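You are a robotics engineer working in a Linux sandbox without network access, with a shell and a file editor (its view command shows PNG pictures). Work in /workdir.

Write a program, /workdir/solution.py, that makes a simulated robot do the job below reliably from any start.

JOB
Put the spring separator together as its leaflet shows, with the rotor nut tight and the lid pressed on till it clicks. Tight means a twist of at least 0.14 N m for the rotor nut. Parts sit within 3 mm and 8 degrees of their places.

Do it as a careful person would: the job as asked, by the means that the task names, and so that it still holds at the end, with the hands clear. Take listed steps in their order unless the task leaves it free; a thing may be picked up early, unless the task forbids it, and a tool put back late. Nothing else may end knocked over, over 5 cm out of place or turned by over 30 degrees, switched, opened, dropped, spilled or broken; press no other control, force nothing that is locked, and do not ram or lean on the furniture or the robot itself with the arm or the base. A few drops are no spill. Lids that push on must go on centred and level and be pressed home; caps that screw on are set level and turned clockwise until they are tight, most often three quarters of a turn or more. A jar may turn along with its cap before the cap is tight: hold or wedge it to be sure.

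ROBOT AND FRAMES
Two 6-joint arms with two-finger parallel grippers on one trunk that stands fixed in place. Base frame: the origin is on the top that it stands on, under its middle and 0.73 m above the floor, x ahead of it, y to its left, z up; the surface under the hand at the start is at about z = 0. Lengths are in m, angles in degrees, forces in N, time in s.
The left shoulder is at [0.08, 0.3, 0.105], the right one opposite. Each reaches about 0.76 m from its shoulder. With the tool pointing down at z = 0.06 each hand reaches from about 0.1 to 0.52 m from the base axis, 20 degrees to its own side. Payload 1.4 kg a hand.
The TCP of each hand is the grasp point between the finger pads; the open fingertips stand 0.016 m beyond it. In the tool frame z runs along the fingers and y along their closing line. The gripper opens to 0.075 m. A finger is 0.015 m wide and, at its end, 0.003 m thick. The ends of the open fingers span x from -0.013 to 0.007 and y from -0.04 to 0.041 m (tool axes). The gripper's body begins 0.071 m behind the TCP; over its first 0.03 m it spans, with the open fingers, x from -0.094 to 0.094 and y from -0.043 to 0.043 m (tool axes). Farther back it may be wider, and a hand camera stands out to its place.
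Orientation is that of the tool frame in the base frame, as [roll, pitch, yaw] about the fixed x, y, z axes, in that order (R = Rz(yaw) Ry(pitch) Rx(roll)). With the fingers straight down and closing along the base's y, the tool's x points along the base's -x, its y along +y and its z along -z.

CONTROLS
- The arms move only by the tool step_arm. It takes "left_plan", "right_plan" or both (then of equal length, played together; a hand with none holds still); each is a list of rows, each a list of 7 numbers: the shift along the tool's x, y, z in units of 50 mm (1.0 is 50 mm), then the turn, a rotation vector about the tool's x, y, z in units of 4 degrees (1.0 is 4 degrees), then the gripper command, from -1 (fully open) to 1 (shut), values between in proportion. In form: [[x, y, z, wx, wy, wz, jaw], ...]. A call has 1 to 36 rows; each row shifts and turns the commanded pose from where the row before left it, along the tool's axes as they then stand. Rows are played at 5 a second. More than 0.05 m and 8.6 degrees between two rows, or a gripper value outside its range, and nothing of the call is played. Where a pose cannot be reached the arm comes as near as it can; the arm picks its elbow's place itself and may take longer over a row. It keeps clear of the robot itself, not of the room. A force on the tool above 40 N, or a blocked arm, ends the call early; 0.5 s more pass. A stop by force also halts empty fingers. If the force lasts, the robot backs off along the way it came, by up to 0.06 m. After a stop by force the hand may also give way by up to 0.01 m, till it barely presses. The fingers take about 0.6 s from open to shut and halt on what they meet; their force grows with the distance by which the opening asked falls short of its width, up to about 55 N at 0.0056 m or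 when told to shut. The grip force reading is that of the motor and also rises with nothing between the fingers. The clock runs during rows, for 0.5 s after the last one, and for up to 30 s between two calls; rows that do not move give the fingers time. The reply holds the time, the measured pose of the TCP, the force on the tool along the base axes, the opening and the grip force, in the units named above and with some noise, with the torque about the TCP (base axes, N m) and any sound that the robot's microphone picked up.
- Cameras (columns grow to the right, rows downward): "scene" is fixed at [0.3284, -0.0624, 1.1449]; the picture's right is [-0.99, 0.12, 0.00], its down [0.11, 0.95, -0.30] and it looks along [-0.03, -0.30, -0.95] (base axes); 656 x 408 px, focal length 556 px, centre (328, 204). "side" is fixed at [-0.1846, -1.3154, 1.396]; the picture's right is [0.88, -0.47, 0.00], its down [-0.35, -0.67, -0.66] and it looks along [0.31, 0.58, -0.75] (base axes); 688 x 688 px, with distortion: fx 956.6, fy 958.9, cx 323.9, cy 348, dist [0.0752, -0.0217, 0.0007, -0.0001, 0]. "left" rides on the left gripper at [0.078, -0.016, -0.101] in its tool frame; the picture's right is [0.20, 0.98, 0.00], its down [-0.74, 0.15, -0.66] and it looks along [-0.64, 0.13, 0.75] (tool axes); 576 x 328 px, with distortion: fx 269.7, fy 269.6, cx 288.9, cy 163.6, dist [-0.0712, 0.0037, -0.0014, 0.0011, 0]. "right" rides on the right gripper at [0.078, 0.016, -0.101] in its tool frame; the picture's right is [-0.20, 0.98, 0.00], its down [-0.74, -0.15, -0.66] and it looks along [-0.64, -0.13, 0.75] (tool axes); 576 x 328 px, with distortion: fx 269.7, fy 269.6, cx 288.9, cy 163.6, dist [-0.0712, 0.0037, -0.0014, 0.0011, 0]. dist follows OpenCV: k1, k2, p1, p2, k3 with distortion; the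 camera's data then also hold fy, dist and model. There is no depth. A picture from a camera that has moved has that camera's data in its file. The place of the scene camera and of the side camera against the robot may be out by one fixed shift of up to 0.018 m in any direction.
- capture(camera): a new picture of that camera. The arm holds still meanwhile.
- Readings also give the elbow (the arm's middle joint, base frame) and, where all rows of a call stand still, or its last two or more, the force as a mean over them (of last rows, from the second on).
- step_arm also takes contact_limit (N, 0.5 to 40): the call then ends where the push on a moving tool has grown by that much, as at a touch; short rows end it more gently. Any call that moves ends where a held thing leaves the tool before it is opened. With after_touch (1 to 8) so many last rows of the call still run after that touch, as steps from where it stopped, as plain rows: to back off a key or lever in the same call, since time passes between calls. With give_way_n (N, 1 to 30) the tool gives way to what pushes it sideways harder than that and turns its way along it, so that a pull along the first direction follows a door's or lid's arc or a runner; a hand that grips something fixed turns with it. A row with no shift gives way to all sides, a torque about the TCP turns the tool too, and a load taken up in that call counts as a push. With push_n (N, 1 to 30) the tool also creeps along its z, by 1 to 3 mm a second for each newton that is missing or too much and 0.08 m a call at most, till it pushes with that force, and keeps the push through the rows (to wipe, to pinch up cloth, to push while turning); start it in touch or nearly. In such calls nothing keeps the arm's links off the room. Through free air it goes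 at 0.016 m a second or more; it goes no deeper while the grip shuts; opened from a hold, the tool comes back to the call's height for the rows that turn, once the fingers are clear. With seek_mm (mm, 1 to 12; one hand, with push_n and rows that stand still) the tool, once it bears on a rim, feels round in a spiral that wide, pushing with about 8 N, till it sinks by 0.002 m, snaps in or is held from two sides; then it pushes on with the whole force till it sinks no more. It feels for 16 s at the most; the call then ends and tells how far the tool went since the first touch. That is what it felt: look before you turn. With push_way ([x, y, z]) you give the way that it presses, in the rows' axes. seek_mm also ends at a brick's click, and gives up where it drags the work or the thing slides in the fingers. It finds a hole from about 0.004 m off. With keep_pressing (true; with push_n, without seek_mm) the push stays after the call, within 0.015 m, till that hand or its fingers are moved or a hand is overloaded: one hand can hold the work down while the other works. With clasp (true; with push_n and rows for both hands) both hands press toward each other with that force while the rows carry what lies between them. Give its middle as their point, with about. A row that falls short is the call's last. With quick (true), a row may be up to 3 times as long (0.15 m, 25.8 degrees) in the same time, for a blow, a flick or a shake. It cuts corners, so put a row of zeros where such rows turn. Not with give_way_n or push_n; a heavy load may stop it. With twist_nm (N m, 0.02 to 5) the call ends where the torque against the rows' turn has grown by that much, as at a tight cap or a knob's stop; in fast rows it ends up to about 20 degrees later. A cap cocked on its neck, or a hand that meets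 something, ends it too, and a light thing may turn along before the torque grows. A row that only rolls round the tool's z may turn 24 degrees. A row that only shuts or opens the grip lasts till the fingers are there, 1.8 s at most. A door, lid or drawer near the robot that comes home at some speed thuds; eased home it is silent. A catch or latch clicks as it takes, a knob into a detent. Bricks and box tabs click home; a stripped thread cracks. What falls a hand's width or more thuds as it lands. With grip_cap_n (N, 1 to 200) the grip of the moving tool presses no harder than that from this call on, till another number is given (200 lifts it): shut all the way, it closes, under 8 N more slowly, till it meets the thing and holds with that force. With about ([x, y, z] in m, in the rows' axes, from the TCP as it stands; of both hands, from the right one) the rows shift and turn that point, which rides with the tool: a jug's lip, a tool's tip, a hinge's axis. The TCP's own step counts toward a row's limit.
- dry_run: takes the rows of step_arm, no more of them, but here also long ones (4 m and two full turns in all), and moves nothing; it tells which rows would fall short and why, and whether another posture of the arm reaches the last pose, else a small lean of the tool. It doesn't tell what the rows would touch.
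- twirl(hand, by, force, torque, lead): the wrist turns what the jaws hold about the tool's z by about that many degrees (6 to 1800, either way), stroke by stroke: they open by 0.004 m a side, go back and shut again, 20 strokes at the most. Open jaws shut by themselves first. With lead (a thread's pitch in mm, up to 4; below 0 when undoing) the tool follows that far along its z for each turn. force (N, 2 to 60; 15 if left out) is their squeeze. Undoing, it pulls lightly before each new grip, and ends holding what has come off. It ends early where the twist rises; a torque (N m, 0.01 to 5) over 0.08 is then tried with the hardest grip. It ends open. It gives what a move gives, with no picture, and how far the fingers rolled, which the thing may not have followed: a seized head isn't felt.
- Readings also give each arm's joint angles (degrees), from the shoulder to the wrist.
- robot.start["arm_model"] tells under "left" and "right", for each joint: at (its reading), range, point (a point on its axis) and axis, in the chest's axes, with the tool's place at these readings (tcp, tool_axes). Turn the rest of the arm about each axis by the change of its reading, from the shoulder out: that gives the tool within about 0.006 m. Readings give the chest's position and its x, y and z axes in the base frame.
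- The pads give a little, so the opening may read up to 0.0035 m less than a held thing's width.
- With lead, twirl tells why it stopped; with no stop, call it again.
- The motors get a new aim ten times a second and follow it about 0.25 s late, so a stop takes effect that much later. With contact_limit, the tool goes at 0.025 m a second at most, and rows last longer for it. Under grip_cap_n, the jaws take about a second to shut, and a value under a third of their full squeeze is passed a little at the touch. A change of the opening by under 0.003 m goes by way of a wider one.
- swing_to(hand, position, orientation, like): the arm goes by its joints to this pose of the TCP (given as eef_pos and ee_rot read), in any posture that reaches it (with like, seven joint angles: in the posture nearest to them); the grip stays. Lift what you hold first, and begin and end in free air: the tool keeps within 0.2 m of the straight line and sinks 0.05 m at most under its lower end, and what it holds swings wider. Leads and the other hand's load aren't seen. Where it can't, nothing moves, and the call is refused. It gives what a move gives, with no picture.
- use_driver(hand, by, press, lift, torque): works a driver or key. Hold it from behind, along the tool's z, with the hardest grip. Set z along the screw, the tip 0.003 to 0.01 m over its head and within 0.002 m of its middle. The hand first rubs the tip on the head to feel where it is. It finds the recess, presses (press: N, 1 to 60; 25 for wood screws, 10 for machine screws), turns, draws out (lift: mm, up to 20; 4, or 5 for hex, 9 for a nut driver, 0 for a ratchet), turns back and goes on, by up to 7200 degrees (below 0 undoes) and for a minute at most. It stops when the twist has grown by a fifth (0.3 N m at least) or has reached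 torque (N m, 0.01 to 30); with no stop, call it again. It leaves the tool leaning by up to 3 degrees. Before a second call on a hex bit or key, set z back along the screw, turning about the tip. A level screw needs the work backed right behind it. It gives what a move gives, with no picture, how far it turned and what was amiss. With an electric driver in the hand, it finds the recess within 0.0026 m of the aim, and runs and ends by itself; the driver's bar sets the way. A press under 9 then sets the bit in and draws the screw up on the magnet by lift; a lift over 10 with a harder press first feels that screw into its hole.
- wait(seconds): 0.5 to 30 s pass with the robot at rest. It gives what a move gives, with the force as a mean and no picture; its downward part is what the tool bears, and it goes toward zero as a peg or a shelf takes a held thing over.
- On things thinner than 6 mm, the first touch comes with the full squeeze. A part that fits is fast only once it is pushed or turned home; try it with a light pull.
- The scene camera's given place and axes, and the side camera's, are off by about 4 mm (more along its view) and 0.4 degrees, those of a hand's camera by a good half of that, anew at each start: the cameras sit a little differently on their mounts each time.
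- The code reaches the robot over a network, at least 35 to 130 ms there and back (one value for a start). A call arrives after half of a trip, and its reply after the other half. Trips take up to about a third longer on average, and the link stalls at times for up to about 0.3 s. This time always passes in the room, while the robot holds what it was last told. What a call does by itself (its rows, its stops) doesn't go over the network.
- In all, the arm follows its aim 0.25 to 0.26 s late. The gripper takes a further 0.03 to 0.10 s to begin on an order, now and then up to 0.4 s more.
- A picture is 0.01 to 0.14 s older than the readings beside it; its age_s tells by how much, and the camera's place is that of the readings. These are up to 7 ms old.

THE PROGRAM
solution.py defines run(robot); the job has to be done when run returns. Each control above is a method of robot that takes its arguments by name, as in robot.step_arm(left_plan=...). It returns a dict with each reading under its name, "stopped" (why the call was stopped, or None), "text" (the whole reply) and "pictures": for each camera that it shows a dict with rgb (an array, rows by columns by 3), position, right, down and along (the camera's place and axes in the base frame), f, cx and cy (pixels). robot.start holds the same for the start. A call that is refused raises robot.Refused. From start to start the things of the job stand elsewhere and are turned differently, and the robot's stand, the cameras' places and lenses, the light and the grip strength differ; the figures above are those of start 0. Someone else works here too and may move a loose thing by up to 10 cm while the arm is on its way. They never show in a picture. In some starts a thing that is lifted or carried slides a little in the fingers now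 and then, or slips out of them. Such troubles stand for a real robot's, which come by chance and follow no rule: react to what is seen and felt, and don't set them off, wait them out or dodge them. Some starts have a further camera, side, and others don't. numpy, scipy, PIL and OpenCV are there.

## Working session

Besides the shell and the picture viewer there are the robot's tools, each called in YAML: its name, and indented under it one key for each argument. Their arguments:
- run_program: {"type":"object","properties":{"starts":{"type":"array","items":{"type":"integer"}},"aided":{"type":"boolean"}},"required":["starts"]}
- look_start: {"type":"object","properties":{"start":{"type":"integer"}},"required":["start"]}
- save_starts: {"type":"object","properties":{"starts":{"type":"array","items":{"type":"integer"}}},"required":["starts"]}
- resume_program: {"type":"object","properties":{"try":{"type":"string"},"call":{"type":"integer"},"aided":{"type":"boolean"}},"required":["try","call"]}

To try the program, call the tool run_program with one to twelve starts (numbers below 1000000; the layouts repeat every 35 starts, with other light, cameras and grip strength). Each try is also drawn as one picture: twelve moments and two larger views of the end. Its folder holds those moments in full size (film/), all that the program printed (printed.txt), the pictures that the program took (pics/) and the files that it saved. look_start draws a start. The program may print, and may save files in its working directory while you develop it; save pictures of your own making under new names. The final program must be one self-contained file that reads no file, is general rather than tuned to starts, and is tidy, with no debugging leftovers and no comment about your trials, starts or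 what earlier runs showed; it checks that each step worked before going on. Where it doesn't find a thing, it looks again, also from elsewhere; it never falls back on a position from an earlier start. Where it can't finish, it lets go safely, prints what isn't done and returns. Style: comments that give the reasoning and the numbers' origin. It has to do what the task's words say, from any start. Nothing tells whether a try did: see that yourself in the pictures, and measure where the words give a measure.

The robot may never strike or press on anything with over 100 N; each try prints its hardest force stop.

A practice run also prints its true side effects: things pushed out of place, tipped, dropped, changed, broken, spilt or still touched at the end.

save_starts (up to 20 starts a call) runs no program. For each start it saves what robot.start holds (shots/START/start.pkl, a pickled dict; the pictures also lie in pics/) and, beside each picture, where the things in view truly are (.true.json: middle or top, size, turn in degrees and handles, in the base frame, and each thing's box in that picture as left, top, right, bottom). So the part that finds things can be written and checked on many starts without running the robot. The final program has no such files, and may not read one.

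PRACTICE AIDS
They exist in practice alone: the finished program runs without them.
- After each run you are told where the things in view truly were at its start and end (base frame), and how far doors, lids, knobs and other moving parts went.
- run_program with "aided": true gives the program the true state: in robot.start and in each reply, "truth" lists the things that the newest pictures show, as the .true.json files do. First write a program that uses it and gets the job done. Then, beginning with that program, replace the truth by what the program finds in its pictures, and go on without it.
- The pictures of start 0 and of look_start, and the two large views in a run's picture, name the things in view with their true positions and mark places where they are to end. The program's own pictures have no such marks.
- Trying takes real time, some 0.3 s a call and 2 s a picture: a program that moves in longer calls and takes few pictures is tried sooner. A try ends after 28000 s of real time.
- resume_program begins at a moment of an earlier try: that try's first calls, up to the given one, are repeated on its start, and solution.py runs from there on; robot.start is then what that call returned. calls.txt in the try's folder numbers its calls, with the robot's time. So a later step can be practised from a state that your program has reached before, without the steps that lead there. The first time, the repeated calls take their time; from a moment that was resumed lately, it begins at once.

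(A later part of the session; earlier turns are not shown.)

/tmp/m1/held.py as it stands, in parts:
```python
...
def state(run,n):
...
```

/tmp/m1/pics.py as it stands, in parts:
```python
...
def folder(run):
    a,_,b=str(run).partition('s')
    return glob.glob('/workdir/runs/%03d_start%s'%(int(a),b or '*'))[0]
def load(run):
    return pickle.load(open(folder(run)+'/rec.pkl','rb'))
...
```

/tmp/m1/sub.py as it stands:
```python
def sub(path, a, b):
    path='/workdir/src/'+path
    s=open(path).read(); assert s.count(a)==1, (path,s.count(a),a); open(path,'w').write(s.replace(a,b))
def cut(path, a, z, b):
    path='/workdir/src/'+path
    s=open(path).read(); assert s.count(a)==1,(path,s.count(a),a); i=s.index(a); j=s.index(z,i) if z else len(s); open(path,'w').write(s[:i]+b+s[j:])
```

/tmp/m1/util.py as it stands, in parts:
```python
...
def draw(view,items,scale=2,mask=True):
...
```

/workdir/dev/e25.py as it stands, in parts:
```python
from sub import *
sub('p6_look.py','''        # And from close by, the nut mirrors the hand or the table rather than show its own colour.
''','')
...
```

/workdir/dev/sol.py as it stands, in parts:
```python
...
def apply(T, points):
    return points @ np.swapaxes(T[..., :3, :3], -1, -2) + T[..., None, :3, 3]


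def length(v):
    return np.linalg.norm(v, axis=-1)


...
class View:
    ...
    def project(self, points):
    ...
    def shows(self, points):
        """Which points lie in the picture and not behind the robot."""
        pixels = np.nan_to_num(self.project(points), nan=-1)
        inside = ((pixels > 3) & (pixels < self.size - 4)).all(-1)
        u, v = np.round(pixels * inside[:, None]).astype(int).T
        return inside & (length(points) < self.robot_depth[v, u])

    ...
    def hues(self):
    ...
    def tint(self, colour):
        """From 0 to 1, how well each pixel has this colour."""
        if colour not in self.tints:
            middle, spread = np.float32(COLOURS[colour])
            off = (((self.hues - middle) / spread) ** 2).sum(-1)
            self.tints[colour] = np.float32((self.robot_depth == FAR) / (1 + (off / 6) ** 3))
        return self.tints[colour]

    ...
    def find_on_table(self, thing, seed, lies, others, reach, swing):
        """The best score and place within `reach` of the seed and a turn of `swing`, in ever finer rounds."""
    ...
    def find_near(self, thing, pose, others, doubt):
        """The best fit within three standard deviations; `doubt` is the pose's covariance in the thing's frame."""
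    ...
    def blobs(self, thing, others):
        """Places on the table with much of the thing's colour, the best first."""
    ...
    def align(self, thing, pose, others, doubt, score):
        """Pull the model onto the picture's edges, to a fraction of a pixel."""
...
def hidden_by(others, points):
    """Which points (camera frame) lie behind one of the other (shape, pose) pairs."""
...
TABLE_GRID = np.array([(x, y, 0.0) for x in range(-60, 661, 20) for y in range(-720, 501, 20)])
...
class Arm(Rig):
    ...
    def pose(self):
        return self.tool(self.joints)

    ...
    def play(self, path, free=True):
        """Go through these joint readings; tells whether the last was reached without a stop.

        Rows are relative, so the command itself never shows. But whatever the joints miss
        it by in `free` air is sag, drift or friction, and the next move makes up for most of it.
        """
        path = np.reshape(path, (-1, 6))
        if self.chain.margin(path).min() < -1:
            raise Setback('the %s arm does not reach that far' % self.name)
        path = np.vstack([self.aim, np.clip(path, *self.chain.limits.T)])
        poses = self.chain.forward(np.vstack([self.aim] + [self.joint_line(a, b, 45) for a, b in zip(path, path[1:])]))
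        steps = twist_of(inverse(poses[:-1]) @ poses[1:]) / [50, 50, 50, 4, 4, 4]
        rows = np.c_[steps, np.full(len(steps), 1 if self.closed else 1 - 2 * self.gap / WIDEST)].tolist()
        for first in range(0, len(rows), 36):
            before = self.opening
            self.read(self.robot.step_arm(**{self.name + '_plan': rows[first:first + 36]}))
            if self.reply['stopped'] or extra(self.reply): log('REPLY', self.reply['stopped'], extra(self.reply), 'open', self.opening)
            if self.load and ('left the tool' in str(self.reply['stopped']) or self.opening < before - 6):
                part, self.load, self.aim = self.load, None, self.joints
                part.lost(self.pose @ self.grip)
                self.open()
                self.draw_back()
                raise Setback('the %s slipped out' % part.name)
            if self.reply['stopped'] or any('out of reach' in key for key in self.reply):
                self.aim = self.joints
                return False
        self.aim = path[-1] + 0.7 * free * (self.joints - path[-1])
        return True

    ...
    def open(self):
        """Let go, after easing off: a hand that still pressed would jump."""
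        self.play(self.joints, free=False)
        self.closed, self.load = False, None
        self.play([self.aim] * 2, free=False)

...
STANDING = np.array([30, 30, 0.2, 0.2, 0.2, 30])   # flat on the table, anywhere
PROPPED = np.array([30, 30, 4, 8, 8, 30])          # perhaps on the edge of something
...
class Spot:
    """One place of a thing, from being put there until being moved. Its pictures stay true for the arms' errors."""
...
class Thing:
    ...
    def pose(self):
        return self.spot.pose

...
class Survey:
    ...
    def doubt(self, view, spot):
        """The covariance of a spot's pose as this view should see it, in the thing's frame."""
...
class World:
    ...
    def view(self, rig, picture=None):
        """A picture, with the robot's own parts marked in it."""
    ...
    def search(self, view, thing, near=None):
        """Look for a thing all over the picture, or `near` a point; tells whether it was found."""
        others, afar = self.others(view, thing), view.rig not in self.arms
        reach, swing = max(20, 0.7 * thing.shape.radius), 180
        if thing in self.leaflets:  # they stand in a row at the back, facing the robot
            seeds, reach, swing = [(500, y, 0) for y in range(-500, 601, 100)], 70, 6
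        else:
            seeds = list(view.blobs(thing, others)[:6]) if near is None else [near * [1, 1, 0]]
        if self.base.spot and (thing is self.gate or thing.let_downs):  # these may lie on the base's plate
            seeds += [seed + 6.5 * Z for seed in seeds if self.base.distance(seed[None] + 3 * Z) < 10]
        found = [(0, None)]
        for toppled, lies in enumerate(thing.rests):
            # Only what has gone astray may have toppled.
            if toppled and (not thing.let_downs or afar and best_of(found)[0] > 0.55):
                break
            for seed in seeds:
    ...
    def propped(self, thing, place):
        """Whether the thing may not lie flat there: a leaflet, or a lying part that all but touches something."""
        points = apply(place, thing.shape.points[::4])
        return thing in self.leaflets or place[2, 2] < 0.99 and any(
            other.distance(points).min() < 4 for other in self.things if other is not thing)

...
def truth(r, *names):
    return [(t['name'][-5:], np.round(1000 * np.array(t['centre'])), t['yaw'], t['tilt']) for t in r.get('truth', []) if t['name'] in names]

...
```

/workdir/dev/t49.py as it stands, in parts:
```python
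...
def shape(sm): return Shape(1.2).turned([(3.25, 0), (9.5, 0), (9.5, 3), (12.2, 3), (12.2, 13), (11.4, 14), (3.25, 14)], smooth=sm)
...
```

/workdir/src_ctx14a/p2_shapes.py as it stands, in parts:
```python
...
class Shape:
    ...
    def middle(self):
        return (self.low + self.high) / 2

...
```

View /tmp/a.png

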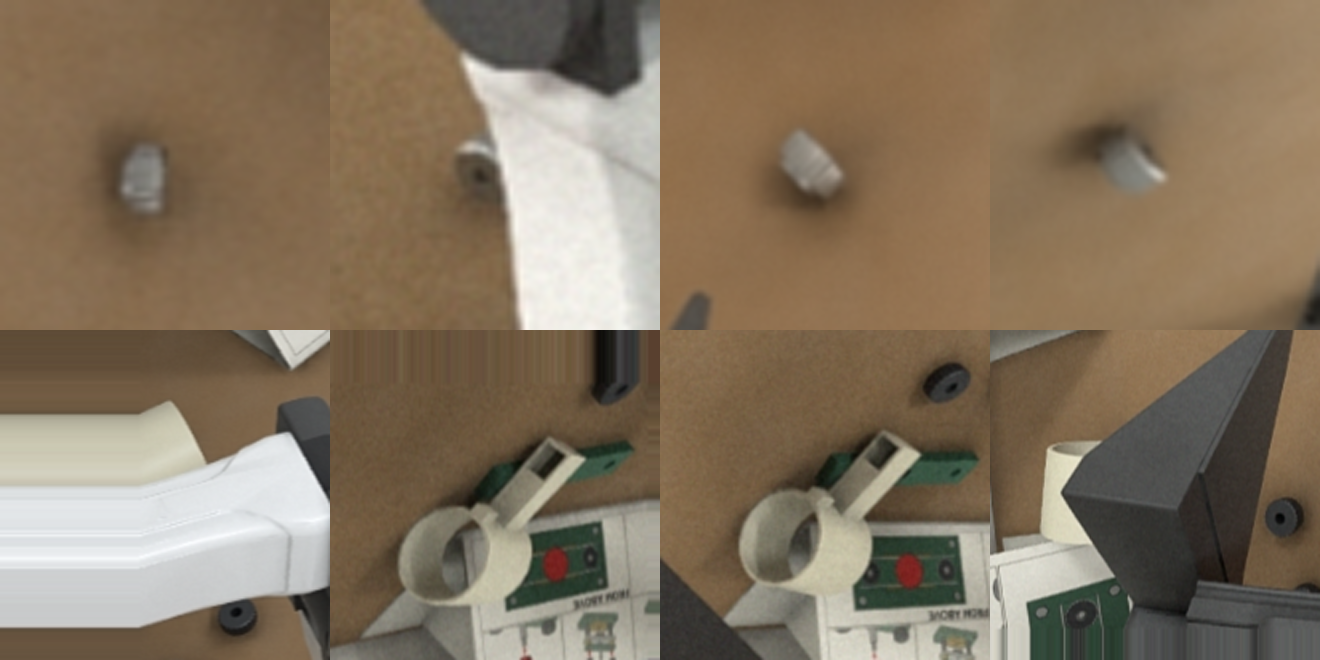

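```bash
cd /workdir/src; cat p3_view.py; cat ../dev/held.py
```

```text
# ---------------------------------------------------------------- pictures

# Colours as log(red / green), log(blue / green) and log(green), each less the
# table's in the same picture, which takes out the camera's cast and exposure.
# Each entry holds the middle and the spread of the three.
COLOURS = {
    'blue': ((-0.72, 0.82, -0.6), (0.22, 0.16, 0.8)),
    'orange': ((0.46, -0.65, -0.25), (0.12, 0.35, 0.6)),
    'grey': ((-0.23, 0.27, 0.05), (0.035, 0.045, 0.3)),
    'steel': ((-0.20, 0.24, 0.3), (0.045, 0.055, 0.33)),
    'cream': ((-0.16, 0.135, 0.35), (0.03, 0.04, 0.3)),
    'black': ((-0.18, 0.24, -0.72), (0.055, 0.07, 0.28)),
    'paper': ((-0.20, 0.21, 0.55), (0.04, 0.05, 0.25)),
    'wood': ((0.08, -0.12, -0.15), (0.025, 0.05, 0.4)),
}
FAR = 3000.0  # beyond everything on the table


class View:
    """One picture, taken by `rig` at `joints`. A `pose` is in the camera's frame, a `place` in the base frame."""

    def __init__(self, picture, rig, joints):
        self.rig, self.joints = rig, joints
        self.rgb = picture['rgb'].astype(np.float32)
        self.size = np.array(self.rgb.shape[1::-1])
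        self.focal = np.array([picture['f'], picture.get('fy', picture['f'])])
        self.centre = np.array([picture['cx'], picture['cy']]) - 0.5  # counted from a pixel's middle
        self.lens = np.array(picture.get('dist', np.zeros(5)), float)
        self.robot_depth = np.full(self.rgb.shape[:2], FAR, np.float32)
        self.solids = []  # the shapes and poses of the things known, which hide the table
        self.seen = set()  # the things found in it
        self.tints = {}
        self.refresh()

    def refresh(self):
        """Take up what has been learnt of the camera's errors."""
        self.pose = self.rig.camera(self.joints, self.rig.errors)
        self.from_base = inverse(self.pose)

    def project(self, points):
        depth = np.where(points[..., 2] > 10, points[..., 2], np.nan)
        x, y = points[..., 0] / depth, points[..., 1] / depth
        k1, k2, p1, p2, k3 = self.lens
        r = x * x + y * y
        gain = np.where(r < 3, 1 + r * (k1 + r * (k2 + r * k3)), np.nan)  # the lens model folds back far out
        return np.stack([x * gain + 2 * p1 * x * y + p2 * (r + 2 * x * x),
                         y * gain + 2 * p2 * x * y + p1 * (r + 2 * y * y)], -1) * self.focal + self.centre

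    def rays(self, pixels):
        flat = ((np.asarray(pixels, float) - self.centre) / self.focal).reshape(-1, 1, 2)
        flat = cv2.undistortPoints(flat, np.eye(3), self.lens).reshape(-1, 2)
        return unit(np.c_[flat, np.ones(len(flat))])

    def shows(self, points):
        """Which points lie in the picture and not behind the robot."""
        pixels = np.nan_to_num(self.project(points), nan=-1)
        inside = ((pixels > 3) & (pixels < self.size - 4)).all(-1)
        u, v = np.round(pixels * inside[:, None]).astype(int).T
        return inside & (length(points) < self.robot_depth[v, u])

    def cover_balls(self, centres, radii):
        pixels, far = self.project(centres), length(centres)
        for i in np.argsort(-far):
            if far[i] > 2 * radii[i] and np.isfinite(pixels[i]).all():
                size = radii[i] * self.focal[0] / centres[i, 2]
                cv2.circle(self.robot_depth, tuple(pixels[i].astype(int)), int(size) + 1, float(far[i]), -1)

    def cover_block(self, corners, margin):
        pixels = self.project(corners)
        outline = cv2.convexHull(pixels[np.isfinite(pixels).all(1)].astype(np.int32))
        cv2.fillConvexPoly(self.robot_depth, outline, 0)
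        cv2.polylines(self.robot_depth, [outline], True, 0, 2 * margin)

    @cached_property
    def sharp(self):
        """Log brightness, so that an edge counts the same in shade and in sun; 20 keeps the grain of black down."""
        return np.log(cv2.GaussianBlur(self.rgb, (0, 0), 0.6) + 20)

    @cached_property
    def hues(self):
        red, green, blue = np.moveaxis(np.log(cv2.GaussianBlur(self.rgb, (0, 0), 0.9) + 8), -1, 0)
        hues = np.dstack([red - green, blue - green, green])
        spots = apply(self.from_base, TABLE_GRID)
        spots = spots[self.shows(spots)]
        u, v = np.round(self.project(spots[~hidden_by(self.solids, spots)])).astype(int).T
        found = hues[v, u]
        brown = found[(found[:, 0] - found[:, 1] > 0.3) & (np.abs(found[:, 0] - 0.25) < 0.2)]
        if len(brown) > 10:
            self.rig.table_hue = np.median(brown, 0)
        return hues - np.float32(self.rig.table_hue)

    def tint(self, colour):
        """From 0 to 1, how well each pixel has this colour."""
        if colour not in self.tints:
            middle, spread = np.float32(COLOURS[colour])
            off = (((self.hues - middle) / spread) ** 2).sum(-1)
            self.tints[colour] = np.float32((self.robot_depth == FAR) / (1 + (off / 6) ** 3))
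        return self.tints[colour]

    @cached_property
    def ridges(self):
        """From 0 to 1, how clearly an edge crosses each pixel, for eight directions of its normal."""
        image = cv2.GaussianBlur(self.sharp, (0, 0), 0.7)
        gx, gy = cv2.Sobel(image, -1, 1, 0) / 8, cv2.Sobel(image, -1, 0, 1) / 8
        slopes = np.array([length(gx * np.cos(a) + gy * np.sin(a)) for a in np.float32(np.arange(8) * np.pi / 8)])
        clear = np.maximum(slopes - np.roll(slopes, 4, 0), 0)
        return clear / (clear + 0.04)

    def outline(self, shape, pose, others):
        """The edge points to be seen: on the shape, in the picture, their normals there, and their share of all."""
        eye = inverse(pose)[:3, 3]
        points, tangents = shape.edges(eye)
        # Points closer than two pixels would only repeat each other.
        stride = max(1, round(2 * length(eye - shape.middle) / (shape.pitch * self.focal[0])))
        points, tangents = points[::stride], tangents[::stride]
        keep = np.flatnonzero(~shape.hides(eye, points))
        whole = max(len(keep), 1)
        keep = keep[self.shows(apply(pose, points[keep]))]
        keep = keep[~hidden_by(others, apply(pose, points[keep]))]
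        pixels = self.project(apply(pose, points[keep]))
        along = unit(self.project(apply(pose, points[keep] + 0.1 * tangents[keep])) - pixels)
        return points[keep], pixels, np.c_[-along[:, 1], along[:, 0]], len(keep) / whole

    def slopes(self, pose, points, twists):
        """How the points' pixels move with each twist."""
        return 100 * (self.project(apply(pose @ motion(0.01 * twists), points)) - self.project(apply(pose, points)))

    def sweep(self, thing, pose, others, ways, discount=0):
        """Slide the model to and fro by two twists; gives the best score (0 to 1) and the pose that has it.

        The `discount` keeps a turn that hides the drum's chute from winning for having fewer edges to miss.
        """
        points, pixels, normals, share = self.outline(thing.shape, pose, others)
        if len(points) < 12:
            return 0.0, pose
        weight = min(1, 0.6 + share) * (1 - discount * max(0, 1 - 5 * (points[:, 0] > thing.shape.telltale).mean()))
        some = slice(None, None, 1 + len(points) // 150)
        points, pixels, normals = points[some], pixels[some], normals[some]
        slopes = np.nan_to_num(self.slopes(pose, points, ways))
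        first, second = (np.linspace(-1, 1, 2 * int(np.clip(length(slope).mean() / 2, 3, 30)) + 1)  # 2 px steps
                         for slope in slopes)
        moves = first[:, None, None, None] * slopes[0] + second[:, None, None] * slopes[1]

        def sample(maps, layer, at):
            u, v = np.moveaxis((moves + at + 0.5).astype(np.int32), -1, 0)
            return maps[layer, np.clip(v, 0, self.size[1] - 1), np.clip(u, 0, self.size[0] - 1)]

        # The thing's colour should be on the model beside each edge, and not off it.
        back, sides = inverse(pose), (pixels + 2 * normals, pixels - 2 * normals)
        on = thing.shape.hides(back[:3, 3], apply(back, FAR * self.rays(np.vstack(sides))))
        tints = np.concatenate([sample(self.tint(thing.colour)[None], 0, side) for side in sides], -1)
        colour = tints @ np.where(on, 1 / max(on.sum(), 1), -0.7 / max((~on).sum(), 1))
        way = np.round(np.arctan2(normals[:, 1], normals[:, 0]) * 8 / np.pi).astype(int) % 8
        score = 0.65 * sample(self.ridges, way, pixels).mean(-1) + 0.35 * colour
        i, j = np.unravel_index(score.argmax(), score.shape)
        return weight * float(score.max()), pose @ motion(first[i] * ways[0] + second[j] * ways[1])

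    def find_on_table(self, thing, seed, lies, others, reach, swing):
        """The best score and place within `reach` of the seed and a turn of `swing`, in ever finer rounds."""
        place, period = shift(seed) @ lies, thing.period if abs(lies[2, 2]) > 0.99 else 360
        size = thing.shape.radius * self.focal[0] / length(self.pose[:3, 3] - place[:3, 3])
        step = np.clip(300 / size, 2, 15)  # moves the model's rim by five pixels
        near = 4 * thing.shape.radius / size
        for reach, swing, step in ((reach, swing, 3 * step), (max(reach / 2, near), swing, step),
                                   (near, 0.7 * step, step / 3)):
            count = int(min(swing, period / 2) / step + 0.5)
            pivot = shift((place @ inverse(lies))[:3, 3])
            turned = pivot @ turn(Z, step * np.arange(-count, count + 1)) @ inverse(pivot) @ place
            score, pose = best_of(self.sweep(thing, self.from_base @ T, others, reach * T[:2, :3] @ np.eye(3, 6), 0.12)
                                  for T in turned)
            place = self.pose @ pose
        return score, place

    def find_near(self, thing, pose, others, doubt):
        """The best fit within three standard deviations; `doubt` is the pose's covariance in the thing's frame."""
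        points, _, normals, _ = self.outline(thing.shape, pose, others)
        if len(points) < 12:
            return None
        # Search along the ways of being wrong that move the edges most.
        root = np.linalg.cholesky(doubt)
        moves = np.nan_to_num((self.slopes(pose, points, root.T) * normals).sum(-1))
        ways, sizes, _ = np.linalg.svd(moves, full_matrices=False)
        ways, pixels = 3 * (root @ ways).T, 3 * sizes / np.sqrt(len(points))
        for share, pair, outer in ((1, [0, 1], 2), (0.4, [0, 1], 3), (0.4, [2, 3], 4), (0.15, [0, 1], 5)):
            count = int(min(share * pixels[outer] / 2.5, 5))
            score, pose = best_of(self.sweep(thing, pose @ motion(share * t * ways[outer]), others, share * ways[pair])
                                  for t in np.arange(-count, count + 1) / max(count, 1))
            if pixels[0] < 8:
                break
        return self.align(thing, pose, others, doubt, score)

    def blobs(self, thing, others):
        """Places on the table with much of the thing's colour, the best first."""
        xs, ys = (np.arange(TABLE_GRID[0, i], TABLE_GRID[-1, i], 4) for i in (0, 1))
        height = max(thing.rests[0][2] @ [*thing.shape.middle, 1], 13)  # 13 is over the base's plate and ring
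        spots = np.stack(np.meshgrid(xs, ys, height, indexing='ij'), -1).reshape(-1, 3)
        points = apply(self.from_base, spots)
        clear = np.flatnonzero(self.shows(points))
        clear = clear[~hidden_by(others, points[clear])]
        u, v = np.round(self.project(points[clear])).astype(int).T
        plan = np.zeros((len(xs), len(ys)), np.float32)
        plan.flat[clear] = self.tint(thing.colour)[v, u]
        size = thing.shape.radius / 4
        plan = cv2.GaussianBlur(plan, (0, 0), 0.4 * size) - 0.7 * cv2.GaussianBlur(plan, (0, 0), size)
        window = np.ones((2 * int(0.7 * size) + 1,) * 2)
        peaks = np.flatnonzero((plan == cv2.dilate(plan, window)) & (plan > 0.08))
        return spots[peaks[np.argsort(-plan.flat[peaks])]] * [1, 1, 0]

    def nearest_edges(self, pixels, normals, width):
        """How far along each normal the likeliest edge lies, and how strong it is."""
        t = np.arange(-np.ceil(2.5 * width) - 1, np.ceil(2.5 * width) + 1.01, 0.5)
        profile = 0
        for aside in (-1, 0, 1):
            grid = np.float32((pixels + aside * normals[:, ::-1] * [-1, 1])[:, None] + t[:, None] * normals[:, None])
            profile = profile + cv2.remap(self.sharp, grid, None, cv2.INTER_LINEAR, borderMode=cv2.BORDER_REPLICATE)
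        # Back from the log: an edge lies where the plain brightness is half way.
        level = np.exp(profile / 3)
        slope = length((level[:, 2:] - level[:, :-2]) / level.mean(1, keepdims=True))
        before, peak, after, t = slope[:, :-2], slope[:, 1:-1], slope[:, 2:], t[2:-2]
        merit = np.where((peak >= before) & (peak > after), np.sqrt(peak) * np.exp(-0.5 * (t / width) ** 2), 0)
        pick = np.arange(len(pixels)), merit.argmax(1)
        found = merit[pick] > 0
        bend = np.minimum(before[pick] - 2 * peak[pick] + after[pick], -1e-9)
        return t[pick[1]] + 0.25 * found * (before[pick] - after[pick]) / bend, peak[pick] * found

    def align(self, thing, pose, others, doubt, score):
        """Pull the model onto the picture's edges, to a fraction of a pixel."""
        start, firmness = pose, inverse(doubt)
        for width in (2, 1.5, 1.2, 1, 1):
            points, pixels, normals, share = self.outline(thing.shape, pose, others)
            if len(points) < 12:
                return None
            # The models are true to about half a mm, which from very near is more than a pixel.
            coarse = np.maximum(0.5 * self.focal[0] / length(apply(pose, points)), 1)
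            gaps, strength = self.nearest_edges(pixels, normals, width * np.median(coarse))
            gaps /= coarse
            J = np.nan_to_num((self.slopes(pose, points, np.eye(6)) * normals).sum(-1) / coarse).T
            step, home = np.zeros(6), twist_of(inverse(pose) @ start)
            for _ in range(4):
                weight = np.minimum(strength / 0.12, 1) / (1 + ((gaps - J @ step) / (0.5 * width)) ** 2) / width ** 2
                H, b = J.T @ (J * weight[:, None]), J.T @ (weight * gaps)
                step = np.linalg.solve(H + firmness, b + firmness @ home)
            pose = pose @ motion(step)
        matched = (np.abs(gaps - J @ step) < 0.7) & (strength > 0.03)
        telling = matched[(points[:, 0] > thing.shape.telltale) | thing.seated]
        sure = len(telling) >= min(20, len(points))
        merit = score * min(matched.mean(), 1.3 * telling.mean() if sure else 1)
        # Blur moves an outline by up to a quarter of a mm, which makes the thing seem nearer or farther,
        # and tipped toward the camera: a small one (radius 22) by up to 8 degrees, the drum by a half.
        sight = inverse(pose)[:3, 3] - points.mean(0)
        depth = np.r_[sight, 0, 0, 0] * 0.25 / thing.shape.radius
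        tips = adjoint(shift(points.mean(0)))[:, 3:] @ np.cross(unit(sight), np.eye(3)) * (63 / thing.shape.radius) ** 2
        return Fit(self, pose, H, b - H @ step, np.outer(depth, depth) + tips @ tips.T, merit, share, sure)


class Fit(NamedTuple):
    view: View
    pose: np.ndarray
    H: np.ndarray   # what the edges alone say: a twist x from this pose costs x'Hx - 2b'x
    b: np.ndarray
    slop: np.ndarray  # the covariance of what it may be off by, whatever H says
    merit: float    # right fits have 0.5 to 0.8, wrong ones seldom over 0.35
    share: float    # how much of the thing is in view
    sure: bool      # whether that is enough to tell its turn


def best_of(scored):
    return max(scored, key=lambda pair: pair[0])


def hidden_by(others, points):
    """Which points (camera frame) lie behind one of the other (shape, pose) pairs."""
    hidden, ways = np.zeros(len(points), bool), unit(points)
    for shape, pose in others:
        middle = apply(pose, shape.middle[None])[0]
        near = length(np.cross(ways, middle)) < shape.radius
        if near.any():
            back = inverse(pose)
            hidden[near] |= shape.hides(back[:3, 3], apply(back, points[near]))
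    return hidden


# The part of the table that the two arms can reach, every 20 mm.
TABLE_GRID = np.array([(x, y, 0.0) for x in range(-60, 661, 20) for y in range(-720, 501, 20)])


from util import *
from pics import load,image,folder
import sol,glob; sol.VERBOSE=False
class R: pass
def state(run,n):
    s,c=load(run); R.start=s; w=World(R); S=pickle.load(open(folder(run)+'/states.pkl','rb'))[n]
    everything=[w.base,w.rest]+w.leaflets+w.parts
    for r,e in zip(w.arms+w.cameras,S['errors']): r.errors=e
    for t,p in zip(everything,S['poses']):
        if p: t.spot=Spot(p[0],SEATED if p[1] else STANDING); t.seated=p[1]
    for a,(q,o,l,g) in zip(w.arms,S['arms']): a.joints,a.opening,a.load,a.grip=q,o,l and everything[l],g; a.aim=a.chain.forward(q)
    name,p=list(c[n-1][2]['pictures'].items())[0]; p=dict(p); p['rgb']=cv2.imdecode(p['rgb'],1)
    rig=[r for r in w.arms+w.cameras if r.name==name][0]
    v=w.view(rig,p); v.truth={t['name']:t for t in c[n-1][2].get('truth',[])}
    return w,rig,v
def crop(view,items,box,k):
    im=draw(view,items,scale=k,mask=False); x0,y0,x1,y1=box; return im[y0*k:y1*k,x0*k:x1*k]
```

```bash
cd /workdir/dev; export OMP_NUM_THREADS=1 OPENBLAS_NUM_THREADS=1; cat > t78.py <<'E'
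from held import *
ims=[]
for n in (127,128,131,132,159,168):
    try: w,rig,v=state('42s400',n)
    except KeyError: continue
    t=w.nut; t.spot=None; t.let_downs=[np.zeros(3)]
    others=w.others(v,t); P=np.array([198,45,0.])
    b=v.blobs(t,others); print(n,rig.name,'blobs',len(b),[ (i,s[:2].round().tolist()) for i,s in enumerate(b) if length(s-P)<30])
    px=v.project(apply(v.from_base,(P+13*Z)[None]))[0]
    if not np.isfinite(px).all() or not v.shows(apply(v.from_base,(P+13*Z)[None]))[0]: continue
    u,vv=px.round().astype(int); print('  tint',v.tint('steel')[vv-3:vv+4,u-3:u+4].mean().round(2),'hues',v.hues[vv-2:vv+3,u-2:u+3].mean((0,1)))
    for k,lies in enumerate(t.rests):
        score,place=v.find_on_table(t,P,lies,others,20,180)
        spot=Spot(place,STANDING); fit=v.align(t,v.from_base@place,others,w.survey.doubt(v,spot),score)
        print('  rest',k,'score %.2f'%score,fit and 'merit %.2f share %.2f sure %s'%(fit.merit,fit.share,fit.sure),apply(place,t.shape.middle[None])[0].round())
        if k==1 and fit:
            s=int(v.focal[0]*45/length(v.pose[:3,3]-P)/2); kk=10
            im=draw(v,[(t.shape,fit.pose)],scale=kk,mask=False)[max(vv-s,0)*kk:(vv+s)*kk,max(u-s,0)*kk:(u+s)*kk]; ims.append(cv2.resize(im,(300,300)))
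cv2.imwrite('/tmp/a.png',np.hstack(ims))
E
python3 t78.py; grep -n "def nut_shape" -A14 ../src/p2_shapes.py; sed -n '251,275p' ../runs/042_start400/log.txt
```

```text
127 scene blobs 53 [(17, [204.0, 48.0])]
  tint 0.37 hues [-0.08  0.1   0.  ]
  rest 0 score 0.55 merit 0.34 share 1.00 sure True [206.  53.   7.]
  rest 1 score 0.66 merit 0.47 share 1.00 sure True [204.  51.  12.]
  rest 2 score 0.56 merit 0.29 share 1.00 sure True [206.  49.   7.]
128 side blobs 56 []
132 scene blobs 57 [(23, [204.0, 48.0])]
  tint 0.36 hues [-0.08  0.1  -0.02]
  rest 0 score 0.55 merit 0.31 share 1.00 sure True [206.  50.   7.]
  rest 1 score 0.67 merit 0.48 share 1.00 sure True [206.  49.  12.]
  rest 2 score 0.56 merit 0.27 share 1.00 sure True [206.  49.   7.]
159 left blobs 20 [(9, [204.0, 44.0])]
  tint 0.83 hues [-0.16  0.23  0.23]
  rest 0 score 0.46 merit 0.18 share 1.00 sure True [201.  42.   7.]
  rest 1 score 0.66 merit 0.49 share 1.00 sure True [204.  45.  12.]
  rest 2 score 0.46 merit 0.18 share 1.00 sure True [203.  41.   7.]
168 right blobs 21 [(17, [204.0, 56.0])]
  tint 0.34 hues [-0.09  0.13 -0.11]
  rest 0 score 0.36 merit 0.12 share 1.00 sure True [202.  65.   7.]
  rest 1 score 0.41 merit 0.26 share 1.00 sure True [204.  47.  12.]
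  rest 2 score 0.36 merit 0.14 share 1.00 sure True [195.  65.   7.]
165:def nut_shape():
166-    """A knurled head with a chamfer, on a collar. The far end of its bore doesn't show."""
167-    return Shape(1.2).turned([(0, 6), (3.25, 6), (3.25, 0), (9.5, 0), (9.5, 3), (12.2, 3), (12.2, 13), (11.4, 14),
168-                              (3.25, 14), (3.25, 8), (0, 8)], smooth=(1, 4, 9))
169-
170-
171-def drum_shape():
172-    """+x runs along the chute; the key sits under its root."""
173-    s = Shape().turned([(37.5, 0), (40, 0), (40, 62), (37.5, 62)])
174-    s.box((38, 104), (-12, 12), (26, 47.5)).box((38, 47.1), (-6.6, 6.6), (0, 14))
175-    s.telltale = 48
176-    return s.loop([(68 + 2.2 * x, 9.1 * y, 47.5) for x, y in ((1, 1), (-1, 1), (-1, -1), (1, -1))])
177-
178-
179-def gate_shape():
way left 3 30 [np.int32(0), np.int32(29), 1] 0.0
[127]
look scene base 0.58 drum 0.68 lid 0.82 h cup 0.51 rotor 0.58 opper 0.69  rest 0.56  gate 0.57
   cand 0 0.20 [ 392. -159.    7.]
   cand 0 0.23 [ 552. -318.    7.]
   cand 0 0.17 [ 443. -404.    7.]
   cand 0 0.20 [311. -31.  14.]
   cand 0 0.16 [ 312. -196.   13.]
   cand 0 0.19 [ 389. -157.   13.]
   cand 0 0.20 [391. -31.  14.]
   cand 1 0.25 [312. -28.  12.]
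   cand 1 0.28 [ 312. -201.   12.]
   cand 1 0.23 [ 395. -159.   12.]
   cand 1 0.27 [ 549. -320.   12.]
   cand 1 0.32 [389. -28.  12.]
   cand 1 0.23 [ 443. -404.   12.]
   cand 1 0.26 [311. -25.  19.]
   cand 1 0.21 [ 327. -196.   19.]
   cand 1 0.24 [ 392. -156.   19.]
   cand 1 0.31 [388. -25.  19.]
   cand 2 0.15 [ 395. -161.    7.]
   cand 2 0.24 [ 551. -320.    7.]
   cand 2 0.10 [ 309. -199.   14.]
   cand 2 0.22 [392. -31.  13.]
search scene rotor nut [] None
```

View /tmp/a.png

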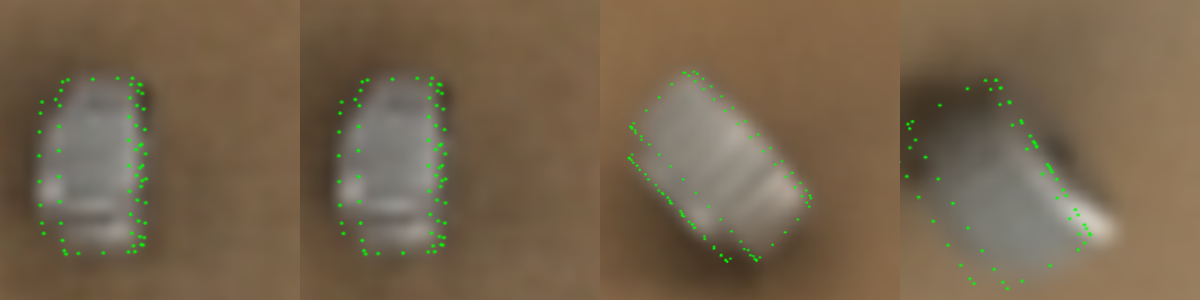

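```bash
cd /workdir/dev; export OMP_NUM_THREADS=1 OPENBLAS_NUM_THREADS=1; grep -l "slipped out" ../runs/*/log.txt | while read f; do echo -n "$(basename $(dirname $f)): "; grep -h "slipped out" $f | grep SETBACK | sed 's/SETBACK the //;s/ slipped out//' | tr '\n' ','; ls $(dirname $f)/states.pkl >/dev/null 2>&1 || echo -n " (no states)"; echo; done; cat > t79.py <<'E'
from held import *
import time
ims=[]
for n in (268,273,284):
    w,rig,v=state('42s407',n)
    t=w.drum; t.spot=None; t.let_downs=[np.zeros(3)]
    others=w.others(v,t); P=np.array([439,202,0.])
    print(n,v.truth.get('separator drum'))
    b=v.blobs(t,others); print(n,rig.name,'blobs',len(b),[ (i,s[:2].round().tolist()) for i,s in enumerate(b) if length(s-P)<70])
    for seed in [s for s in b[:6] if length(s-P)<70][:2]:
      for k,lies in enumerate(t.rests[1:3]):
        score,place=v.find_on_table(t,seed,lies,others,max(20,0.7*t.shape.radius),180)
        spot=Spot(place,STANDING); fit=v.align(t,v.from_base@place,others,w.survey.doubt(v,spot),score)
        t0=time.time();spot=Spot(place,PROPPED*[.3,.3,1,1,1,.3]); fit2=v.find_near(t,v.from_base@place,others,w.survey.doubt(v,spot))
        print('  rest',k,'score %.2f'%score,fit and 'merit %.2f share %.2f sure %s'%(fit.merit,fit.share,fit.sure),apply(place,t.shape.middle[None])[0].round(),w.propped(t,place),fit2 and 'propped %.2f'%fit2.merit, '%.1f s'%(time.time()-t0))
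        if k==1 and fit2:
            u,vv=v.project(apply(fit2.pose,t.shape.middle[None]))[0].astype(int); s=70;kk=4
            im=draw(v,[(t.shape,fit2.pose)]+[(l.shape,v.from_base@l.pose) for l in w.leaflets if l.spot],scale=kk,mask=False)[max(vv-s,0)*kk:(vv+s)*kk,max(u-s,0)*kk:(u+s)*kk]; ims.append(cv2.resize(im,(420,420)))
cv2.imwrite('/tmp/a.png',np.hstack(ims[:3]))
print([l.spot and l.middle for l in w.leaflets])
E
python3 t79.py
```

```text
017_start12: rotor nut,rotor nut,
017_start2: rotor nut,rotor nut,
017_start4: rotor nut,rotor nut,
017_start5: rotor nut,
019_start12: rotor nut,
019_start2: rotor nut,rotor nut,rotor nut,rotor nut,
019_start4: rotor nut,rotor nut,
020_start12: rotor nut,rotor nut,rotor nut,
020_start2: rotor nut,rotor nut,
020_start4: drum,
021_start4: 
023_start8: rotor nut,
024_start46: drum,
027_start46: rotor nut,rotor nut,
027_start50: lid,
027_start53: drum,
027_start55: drum,
030_start22: rotor nut,
031_start56: drum,
034_start113: drum ,
035_start142: rotor nut ,
037_start142: lid ,
038_start156: rotor nut ,
042_start400: rotor nut ,rotor nut ,
042_start403: drum ,drum ,
042_start407: drum ,
268 {'name': 'separator drum', 'centre': [0.439, 0.202, 0.033], 'size': [0.144, 0.08, 0.062], 'yaw': 163.0, 'tilt': 90, 'foot_top_z': [-0.02, 0.086]}
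268 right blobs 6 [(0, [440.0, 200.0])]
  rest 0 score 0.61 merit 0.42 share 1.00 sure True [440. 204.  31.] False propped 0.45 0.2 s
  rest 1 score 0.57 merit 0.31 share 1.00 sure True [440. 203.  31.] False propped 0.31 0.2 s
273 {'name': 'separator drum', 'centre': [0.439, 0.202, 0.033], 'size': [0.144, 0.08, 0.062], 'yaw': 163.0, 'tilt': 90, 'foot_top_z': [-0.02, 0.086]}
273 right blobs 6 []
284 {'name': 'separator drum', 'centre': [0.439, 0.202, 0.033], 'size': [0.144, 0.08, 0.062], 'yaw': 163.0, 'tilt': 90, 'foot_top_z': [-0.02, 0.086]}
284 left blobs 2 []
[array([ 583.74, -168.2 ,  125.21]), array([ 570.94, -584.61,  131.72])]
```

View /tmp/a.png

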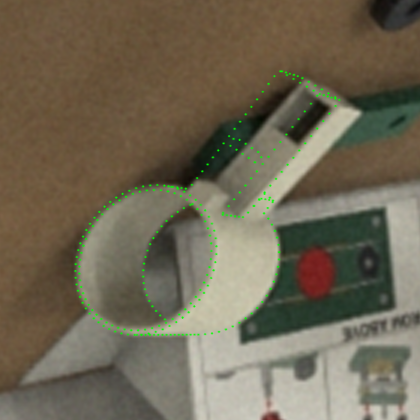

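```bash
cd /workdir/runs; for f in 035_*/log.txt 038_*/log.txt 039_*/log.txt 042_*/log.txt; do echo -n "$(dirname $f | cut -c10-): "; grep "^search.*leaflet.*array\|^search.* base .*array" $f | sed -E 's/search ([a-z]+) (leaflet|base) \[ *([0-9.]+).*array\(\[([^]]*)\].*/\1 \2 \3 (\4)/' | sed 's/leaflet/L/;s/\.,/,/g;s/  */ /g;s/, *[0-9]*\.)/)/' | tr '\n' ';'; echo; done | cut -c1-150; grep -n "def leaflet_shape" -A12 ../src/p2_shapes.py
```

```text
140: scene L 0.67 ( 613, -415);scene L 0.5 (636, 195);scene base 0.57 ( 331, -416);
141: scene L 0.48 ( 632, -128);scene base 0.6 ( 346, -133);scene L 0.37 (635, 482);
142: scene L 0.62 ( 645, -112);scene L 0.5 (655, 500);scene base 0.54 ( 362, -112);
143: scene L 0.54 (602, -73);scene L 0.33 (608, 537);scene base 0.62 (316, -73);
144: scene L 0.56 ( 625, -132);scene base 0.61 ( 344, -136);scene L 0.47 (632, 477);
145: scene L 0.49 (564, -85);scene base 0.58 (285, -80);scene L 0.45 (573, 537);
146: scene L 0.56 ( 644, -121);scene base 0.59 ( 361, -129);scene L 0.39 (649, 480);
147: scene L 0.46 ( 627, -465);scene L 0.37 (629, 179);side base 0.51 ( 347, -431);
148: scene L 0.68 (570, -70);scene L 0.35 (570, 537);scene base 0.6 (287, -71);
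149: scene L 0.58 (580, -62);scene base 0.58 (293, -62);side L 0.33 (578, 583);
150: scene L 0.69 (573, -64);scene base 0.59 (292, -58);scene L 0.59 (579, 548);
151: scene L 0.49 ( 593, -112);scene base 0.58 ( 311, -115);right L 0.49 (600, 527);
152: scene L 0.64 (575, -66);scene L 0.4 (575, 536);scene base 0.52 (293, -68);
153: scene L 0.52 ( 629, -140);scene base 0.61 ( 341, -128);side L 0.39 (639, 492);
154: scene L 0.51 ( 561, -109);scene base 0.62 (297, -85);side L 0.5 (599, 539);
155: scene L 0.61 (646, 487);scene L 0.48 ( 643, -123);scene base 0.54 ( 355, -124);
156: scene L 0.63 (620, -19);scene base 0.63 (336, -70);scene L 0.6 (626, 543);
157: scene L 0.57 (597, 535);scene L 0.49 (597, -75);scene base 0.51 (312, -76);
158: scene L 0.63 (649, 268);scene L 0.57 ( 633, -330);side base 0.5 ( 353, -337);
159: scene L 0.61 ( 615, -109);scene base 0.58 ( 341, -179);scene L 0.52 (624, 433);
160: scene L 0.52 ( 642, -234);scene base 0.6 ( 348, -231);right L 0.39 (654, 392);
161: scene L 0.59 (640, -75);scene L 0.41 (647, 527);scene base 0.6 (362, -86);
162: scene L 0.53 ( 588, -155);scene base 0.61 ( 304, -157);scene L 0.43 (592, 451);
163: scene L 0.53 ( 631, -105);scene base 0.59 ( 351, -104);scene L 0.38 (637, 500);
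164: scene L 0.56 ( 628, -166);scene L 0.33 (644, 443);scene base 0.62 ( 344, -168);
165: scene L 0.6 ( 622, -205);scene L 0.43 (644, 391);scene base 0.57 ( 356, -222);
166: scene L 0.41 ( 640, -122);side base 0.54 ( 360, -125);right L 0.52 (636, 490);
167: scene L 0.69 (625, -54);scene base 0.61 (341, -56);scene L 0.56 (631, 551);
168: scene L 0.7 (583, -57);scene base 0.59 (305, -74);scene L 0.53 (592, 534);
169: scene L 0.53 ( 618, -239);scene L 0.44 (633, 380);scene base 0.63 ( 350, -231);
170: scene L 0.66 ( 638, -108);scene base 0.6 ( 357, -125);scene L 0.45 (649, 480);
171: scene L 0.64 (570, -2);scene base 0.57 (287, -59);scene L 0.6 (573, 548);
172: scene L 0.65 (608, -47);scene base 0.57 (339, -68);scene L 0.47 (629, 537);
173: scene L 0.69 ( 623, -240);scene L 0.41 (645, 402);scene base 0.63 ( 346, -212);
174: scene L 0.47 ( 574, -102);scene base 0.65 (295, -65);side L 0.34 (593, 555);
194: scene L 0.6 ( 627, -112);scene L 0.34 (641, 423);scene base 0.61 ( 360, -188);
321: scene L 0.59 ( 639, -110);scene base 0.55 ( 358, -120);scene L 0.37 (643, 492);
400: scene L 0.58 ( 641, -113);scene base 0.57 ( 352, -115);scene L 0.37 (639, 495);
401: scene L 0.66 (623, -28);scene base 0.64 (337, -79);scene L 0.58 (628, 531);
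402: scene L 0.5 (586, -63);scene base 0.56 (302, -60);scene L 0.63 (589, 548);
403: scene L 0.71 (641, 299);scene L 0.66 ( 641, -301);scene base 0.41 ( 353, -311);
404: scene L 0.64 ( 605, -100);scene L 0.33 (625, 433);scene base 0.55 ( 339, -175);
405: scene L 0.5 ( 652, -212);scene L 0.4 (657, 396);scene base 0.52 ( 358, -214);
406: scene L 0.64 (620, -81);scene base 0.63 (343, -85);scene L 0.43 (634, 525);
407: scene L 0.41 ( 590, -173);scene base 0.57 ( 307, -181);scene L 0.32 ( 580, -583);
408: scene L 0.51 ( 630, -121);scene base 0.56 ( 345, -123);side L 0.37 (629, 492);
409: scene L 0.55 ( 636, -159);scene L 0.32 (656, 451);scene base 0.54 ( 353, -157);
410: scene L 0.73 ( 602, -212);scene L 0.46 (618, 385);scene base 0.57 ( 334, -223);
201:def leaflet_shape():
202-    """An A3 sheet that leans back toward +x on its stand; the origin is under its lower edge."""
203-    sheet = [(0, -210, 1), (0, 210, 1), (135, 210, 265), (135, -210, 265)]
204-    return Shape(8).loop(sheet).block(sheet + [(193, -210, 0), (193, 210, 0)])
205-
206-
```

```bash
cd /workdir/dev; export OMP_NUM_THREADS=1 OPENBLAS_NUM_THREADS=1; cat > e27.py <<'E'
from sub import *
cut('p3_view.py', '    def blobs(self, thing, others):', '    def nearest_edges', '''    def blobs(self, thing, others):
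        """Places on the table with the thing's colour: six with the most and, once it has gone astray, three more.

        A fallen nut mirrors the table and is outdone by the rims of the base and the leaflets,
        so those three are the ones with the most bare table around them.
        """
        xs, ys = (np.arange(TABLE_GRID[0, i], TABLE_GRID[-1, i], 4) for i in (0, 1))
        height = max(thing.rests[0][2] @ [*thing.shape.middle, 1], 13)  # 13 is over the base's plate and ring
        spots = np.stack(np.meshgrid(xs, ys, height, indexing='ij'), -1).reshape(-1, 3)
        points = apply(self.from_base, spots)
        clear = np.flatnonzero(self.shows(points))
        clear = clear[~hidden_by(others, points[clear])]
        u, v = np.round(self.project(points[clear])).astype(int).T
        plan, bare = np.zeros((2, len(xs), len(ys)), np.float32)
        plan.flat[clear] = self.tint(thing.colour)[v, u]
        bare.flat[clear] = self.hues[v, u, 1] - self.hues[v, u, 0] < 0.2  # half way from brown to grey
        size = thing.shape.radius / 4
        plan = cv2.GaussianBlur(plan, (0, 0), 0.4 * size) - 0.7 * cv2.GaussianBlur(plan, (0, 0), size)
        window = np.ones((2 * int(0.7 * size) + 1,) * 2)
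        peaks = np.flatnonzero((plan == cv2.dilate(plan, window)) & (plan > 0.08))
        first, rest = np.split(peaks[np.argsort(-plan.flat[peaks])], [6])
        alone = np.argsort(-cv2.GaussianBlur(bare, (0, 0), 2 * size).flat[rest])[:3 * bool(thing.let_downs)]
        return list(spots[np.r_[first, rest[alone]]] * [1, 1, 0])

''')
sub('p6_look.py', "seeds = list(view.blobs(thing, others)[:6]) if near is None", "seeds = view.blobs(thing, others) if near is None")
E
python3 e27.py; cat ../src/p[0-9]*.py > sol.py; cat > t80.py <<'E'
from held import *
import re
for key,name,attr in (('42s400','rotor nut','nut'),('38s156','rotor nut','nut'),('35s142','rotor nut','nut'),('30s22','rotor nut','nut'),('27s46','rotor nut','nut'),('42s407','separator drum','drum'),('42s403','separator drum','drum')):
    S=pickle.load(open(folder(key)+'/states.pkl','rb')); idx={'nut':6,'drum':7}[attr]; k=0
    for n in sorted(S):
        if n<20 or S[n]['poses'][idx] or any(a[2] for a in S[n]['arms']): continue
        try: w,rig,v=state(key,n)
        except Exception as e: print(key,n,e); break
        if name not in v.truth: continue
        t=getattr(w,attr); t.let_downs=[np.zeros(3)]; P=1000*np.array(v.truth[name]['centre'])
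        b=v.blobs(t,w.others(v,t))
        print(key,n,rig.name,P,v.truth[name]['tilt'],'d %.0f'%length(v.pose[:3,3]-P),len(b),[i for i,s in enumerate(b) if length((s-P)[:2])<(28 if attr=='nut' else 60)]); k+=1
        if k>9: break
E
python3 t80.py
```

```text
42s400 104 scene [613. 185.   7.] 180 d 1180 9 [0]
42s400 127 scene [198.  45.  13.] 90 d 1038 9 [6]
42s400 128 side [198.  45.  13.] 90 d 1745 9 []
42s400 130 right [198.  45.  13.] 90 d 352 9 []
42s400 132 scene [198.  45.  13.] 90 d 1038 9 [6]
42s400 135 scene [198.  45.  13.] 90 d 1038 9 [6]
42s400 136 side [198.  45.  13.] 90 d 1746 9 []
42s400 138 right [198.  45.  13.] 90 d 351 9 []
42s400 140 scene [198.  45.  13.] 90 d 1038 9 [6]
42s400 141 side [198.  45.  13.] 90 d 1746 9 []
38s156 98 scene [196.  16.   7.] 180 d 950 9 [4]
38s156 144 scene [ 150. -166.    7.] 180 d 936 9 [1]
35s142 103 scene [ 207. -339.    7.] 180 d 1469 9 [0]
30s22 92 scene [ 176. -146.    7.] 0 d 1111 9 [0]
27s46 114 scene [  17. -163.    7.] 0 d 1075 9 [1]
27s46 131 scene [ -36. -123.    7.] 180 d 1068 9 [2]
27s46 133 scene [ -36. -123.    7.] 180 d 1068 9 [1]
27s46 135 scene [ -36. -123.    7.] 180 d 1068 9 [0]
27s46 136 side [ -36. -123.    7.] 180 d 937 9 [2]
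27s46 137 scene [ -36. -123.    7.] 180 d 1068 9 [2]
27s46 140 right [ -36. -123.    7.] 180 d 329 9 []
27s46 142 scene [ -36. -123.    7.] 180 d 1068 9 [1]
27s46 145 right [ -36. -123.    7.] 180 d 328 9 []
27s46 147 scene [ -36. -123.    7.] 180 d 1068 9 [1]
42s407 260 scene [439. 202.  33.] 90 d 1063 5 [0]
42s407 261 side [439. 202.  33.] 90 d 1432 5 []
42s407 263 right [439. 202.  33.] 90 d 597 4 []
42s407 265 scene [439. 202.  33.] 90 d 1062 5 [0]
42s407 266 side [439. 202.  33.] 90 d 1432 7 []
42s407 268 right [439. 202.  33.] 90 d 552 6 [0]
42s407 270 scene [439. 202.  33.] 90 d 1062 5 [0]
42s407 271 side [439. 202.  33.] 90 d 1432 5 []
42s407 273 right [439. 202.  33.] 90 d 481 6 []
42s407 275 right [439. 202.  33.] 90 d 724 2 []
42s403 273 scene [313.  20.  31.] 90 d 1474 8 [0]
42s403 290 scene [322.  10.  31.] 90 d 1477 8 [0]
42s403 291 side [322.  10.  31.] 90 d 1134 9 [0]
```

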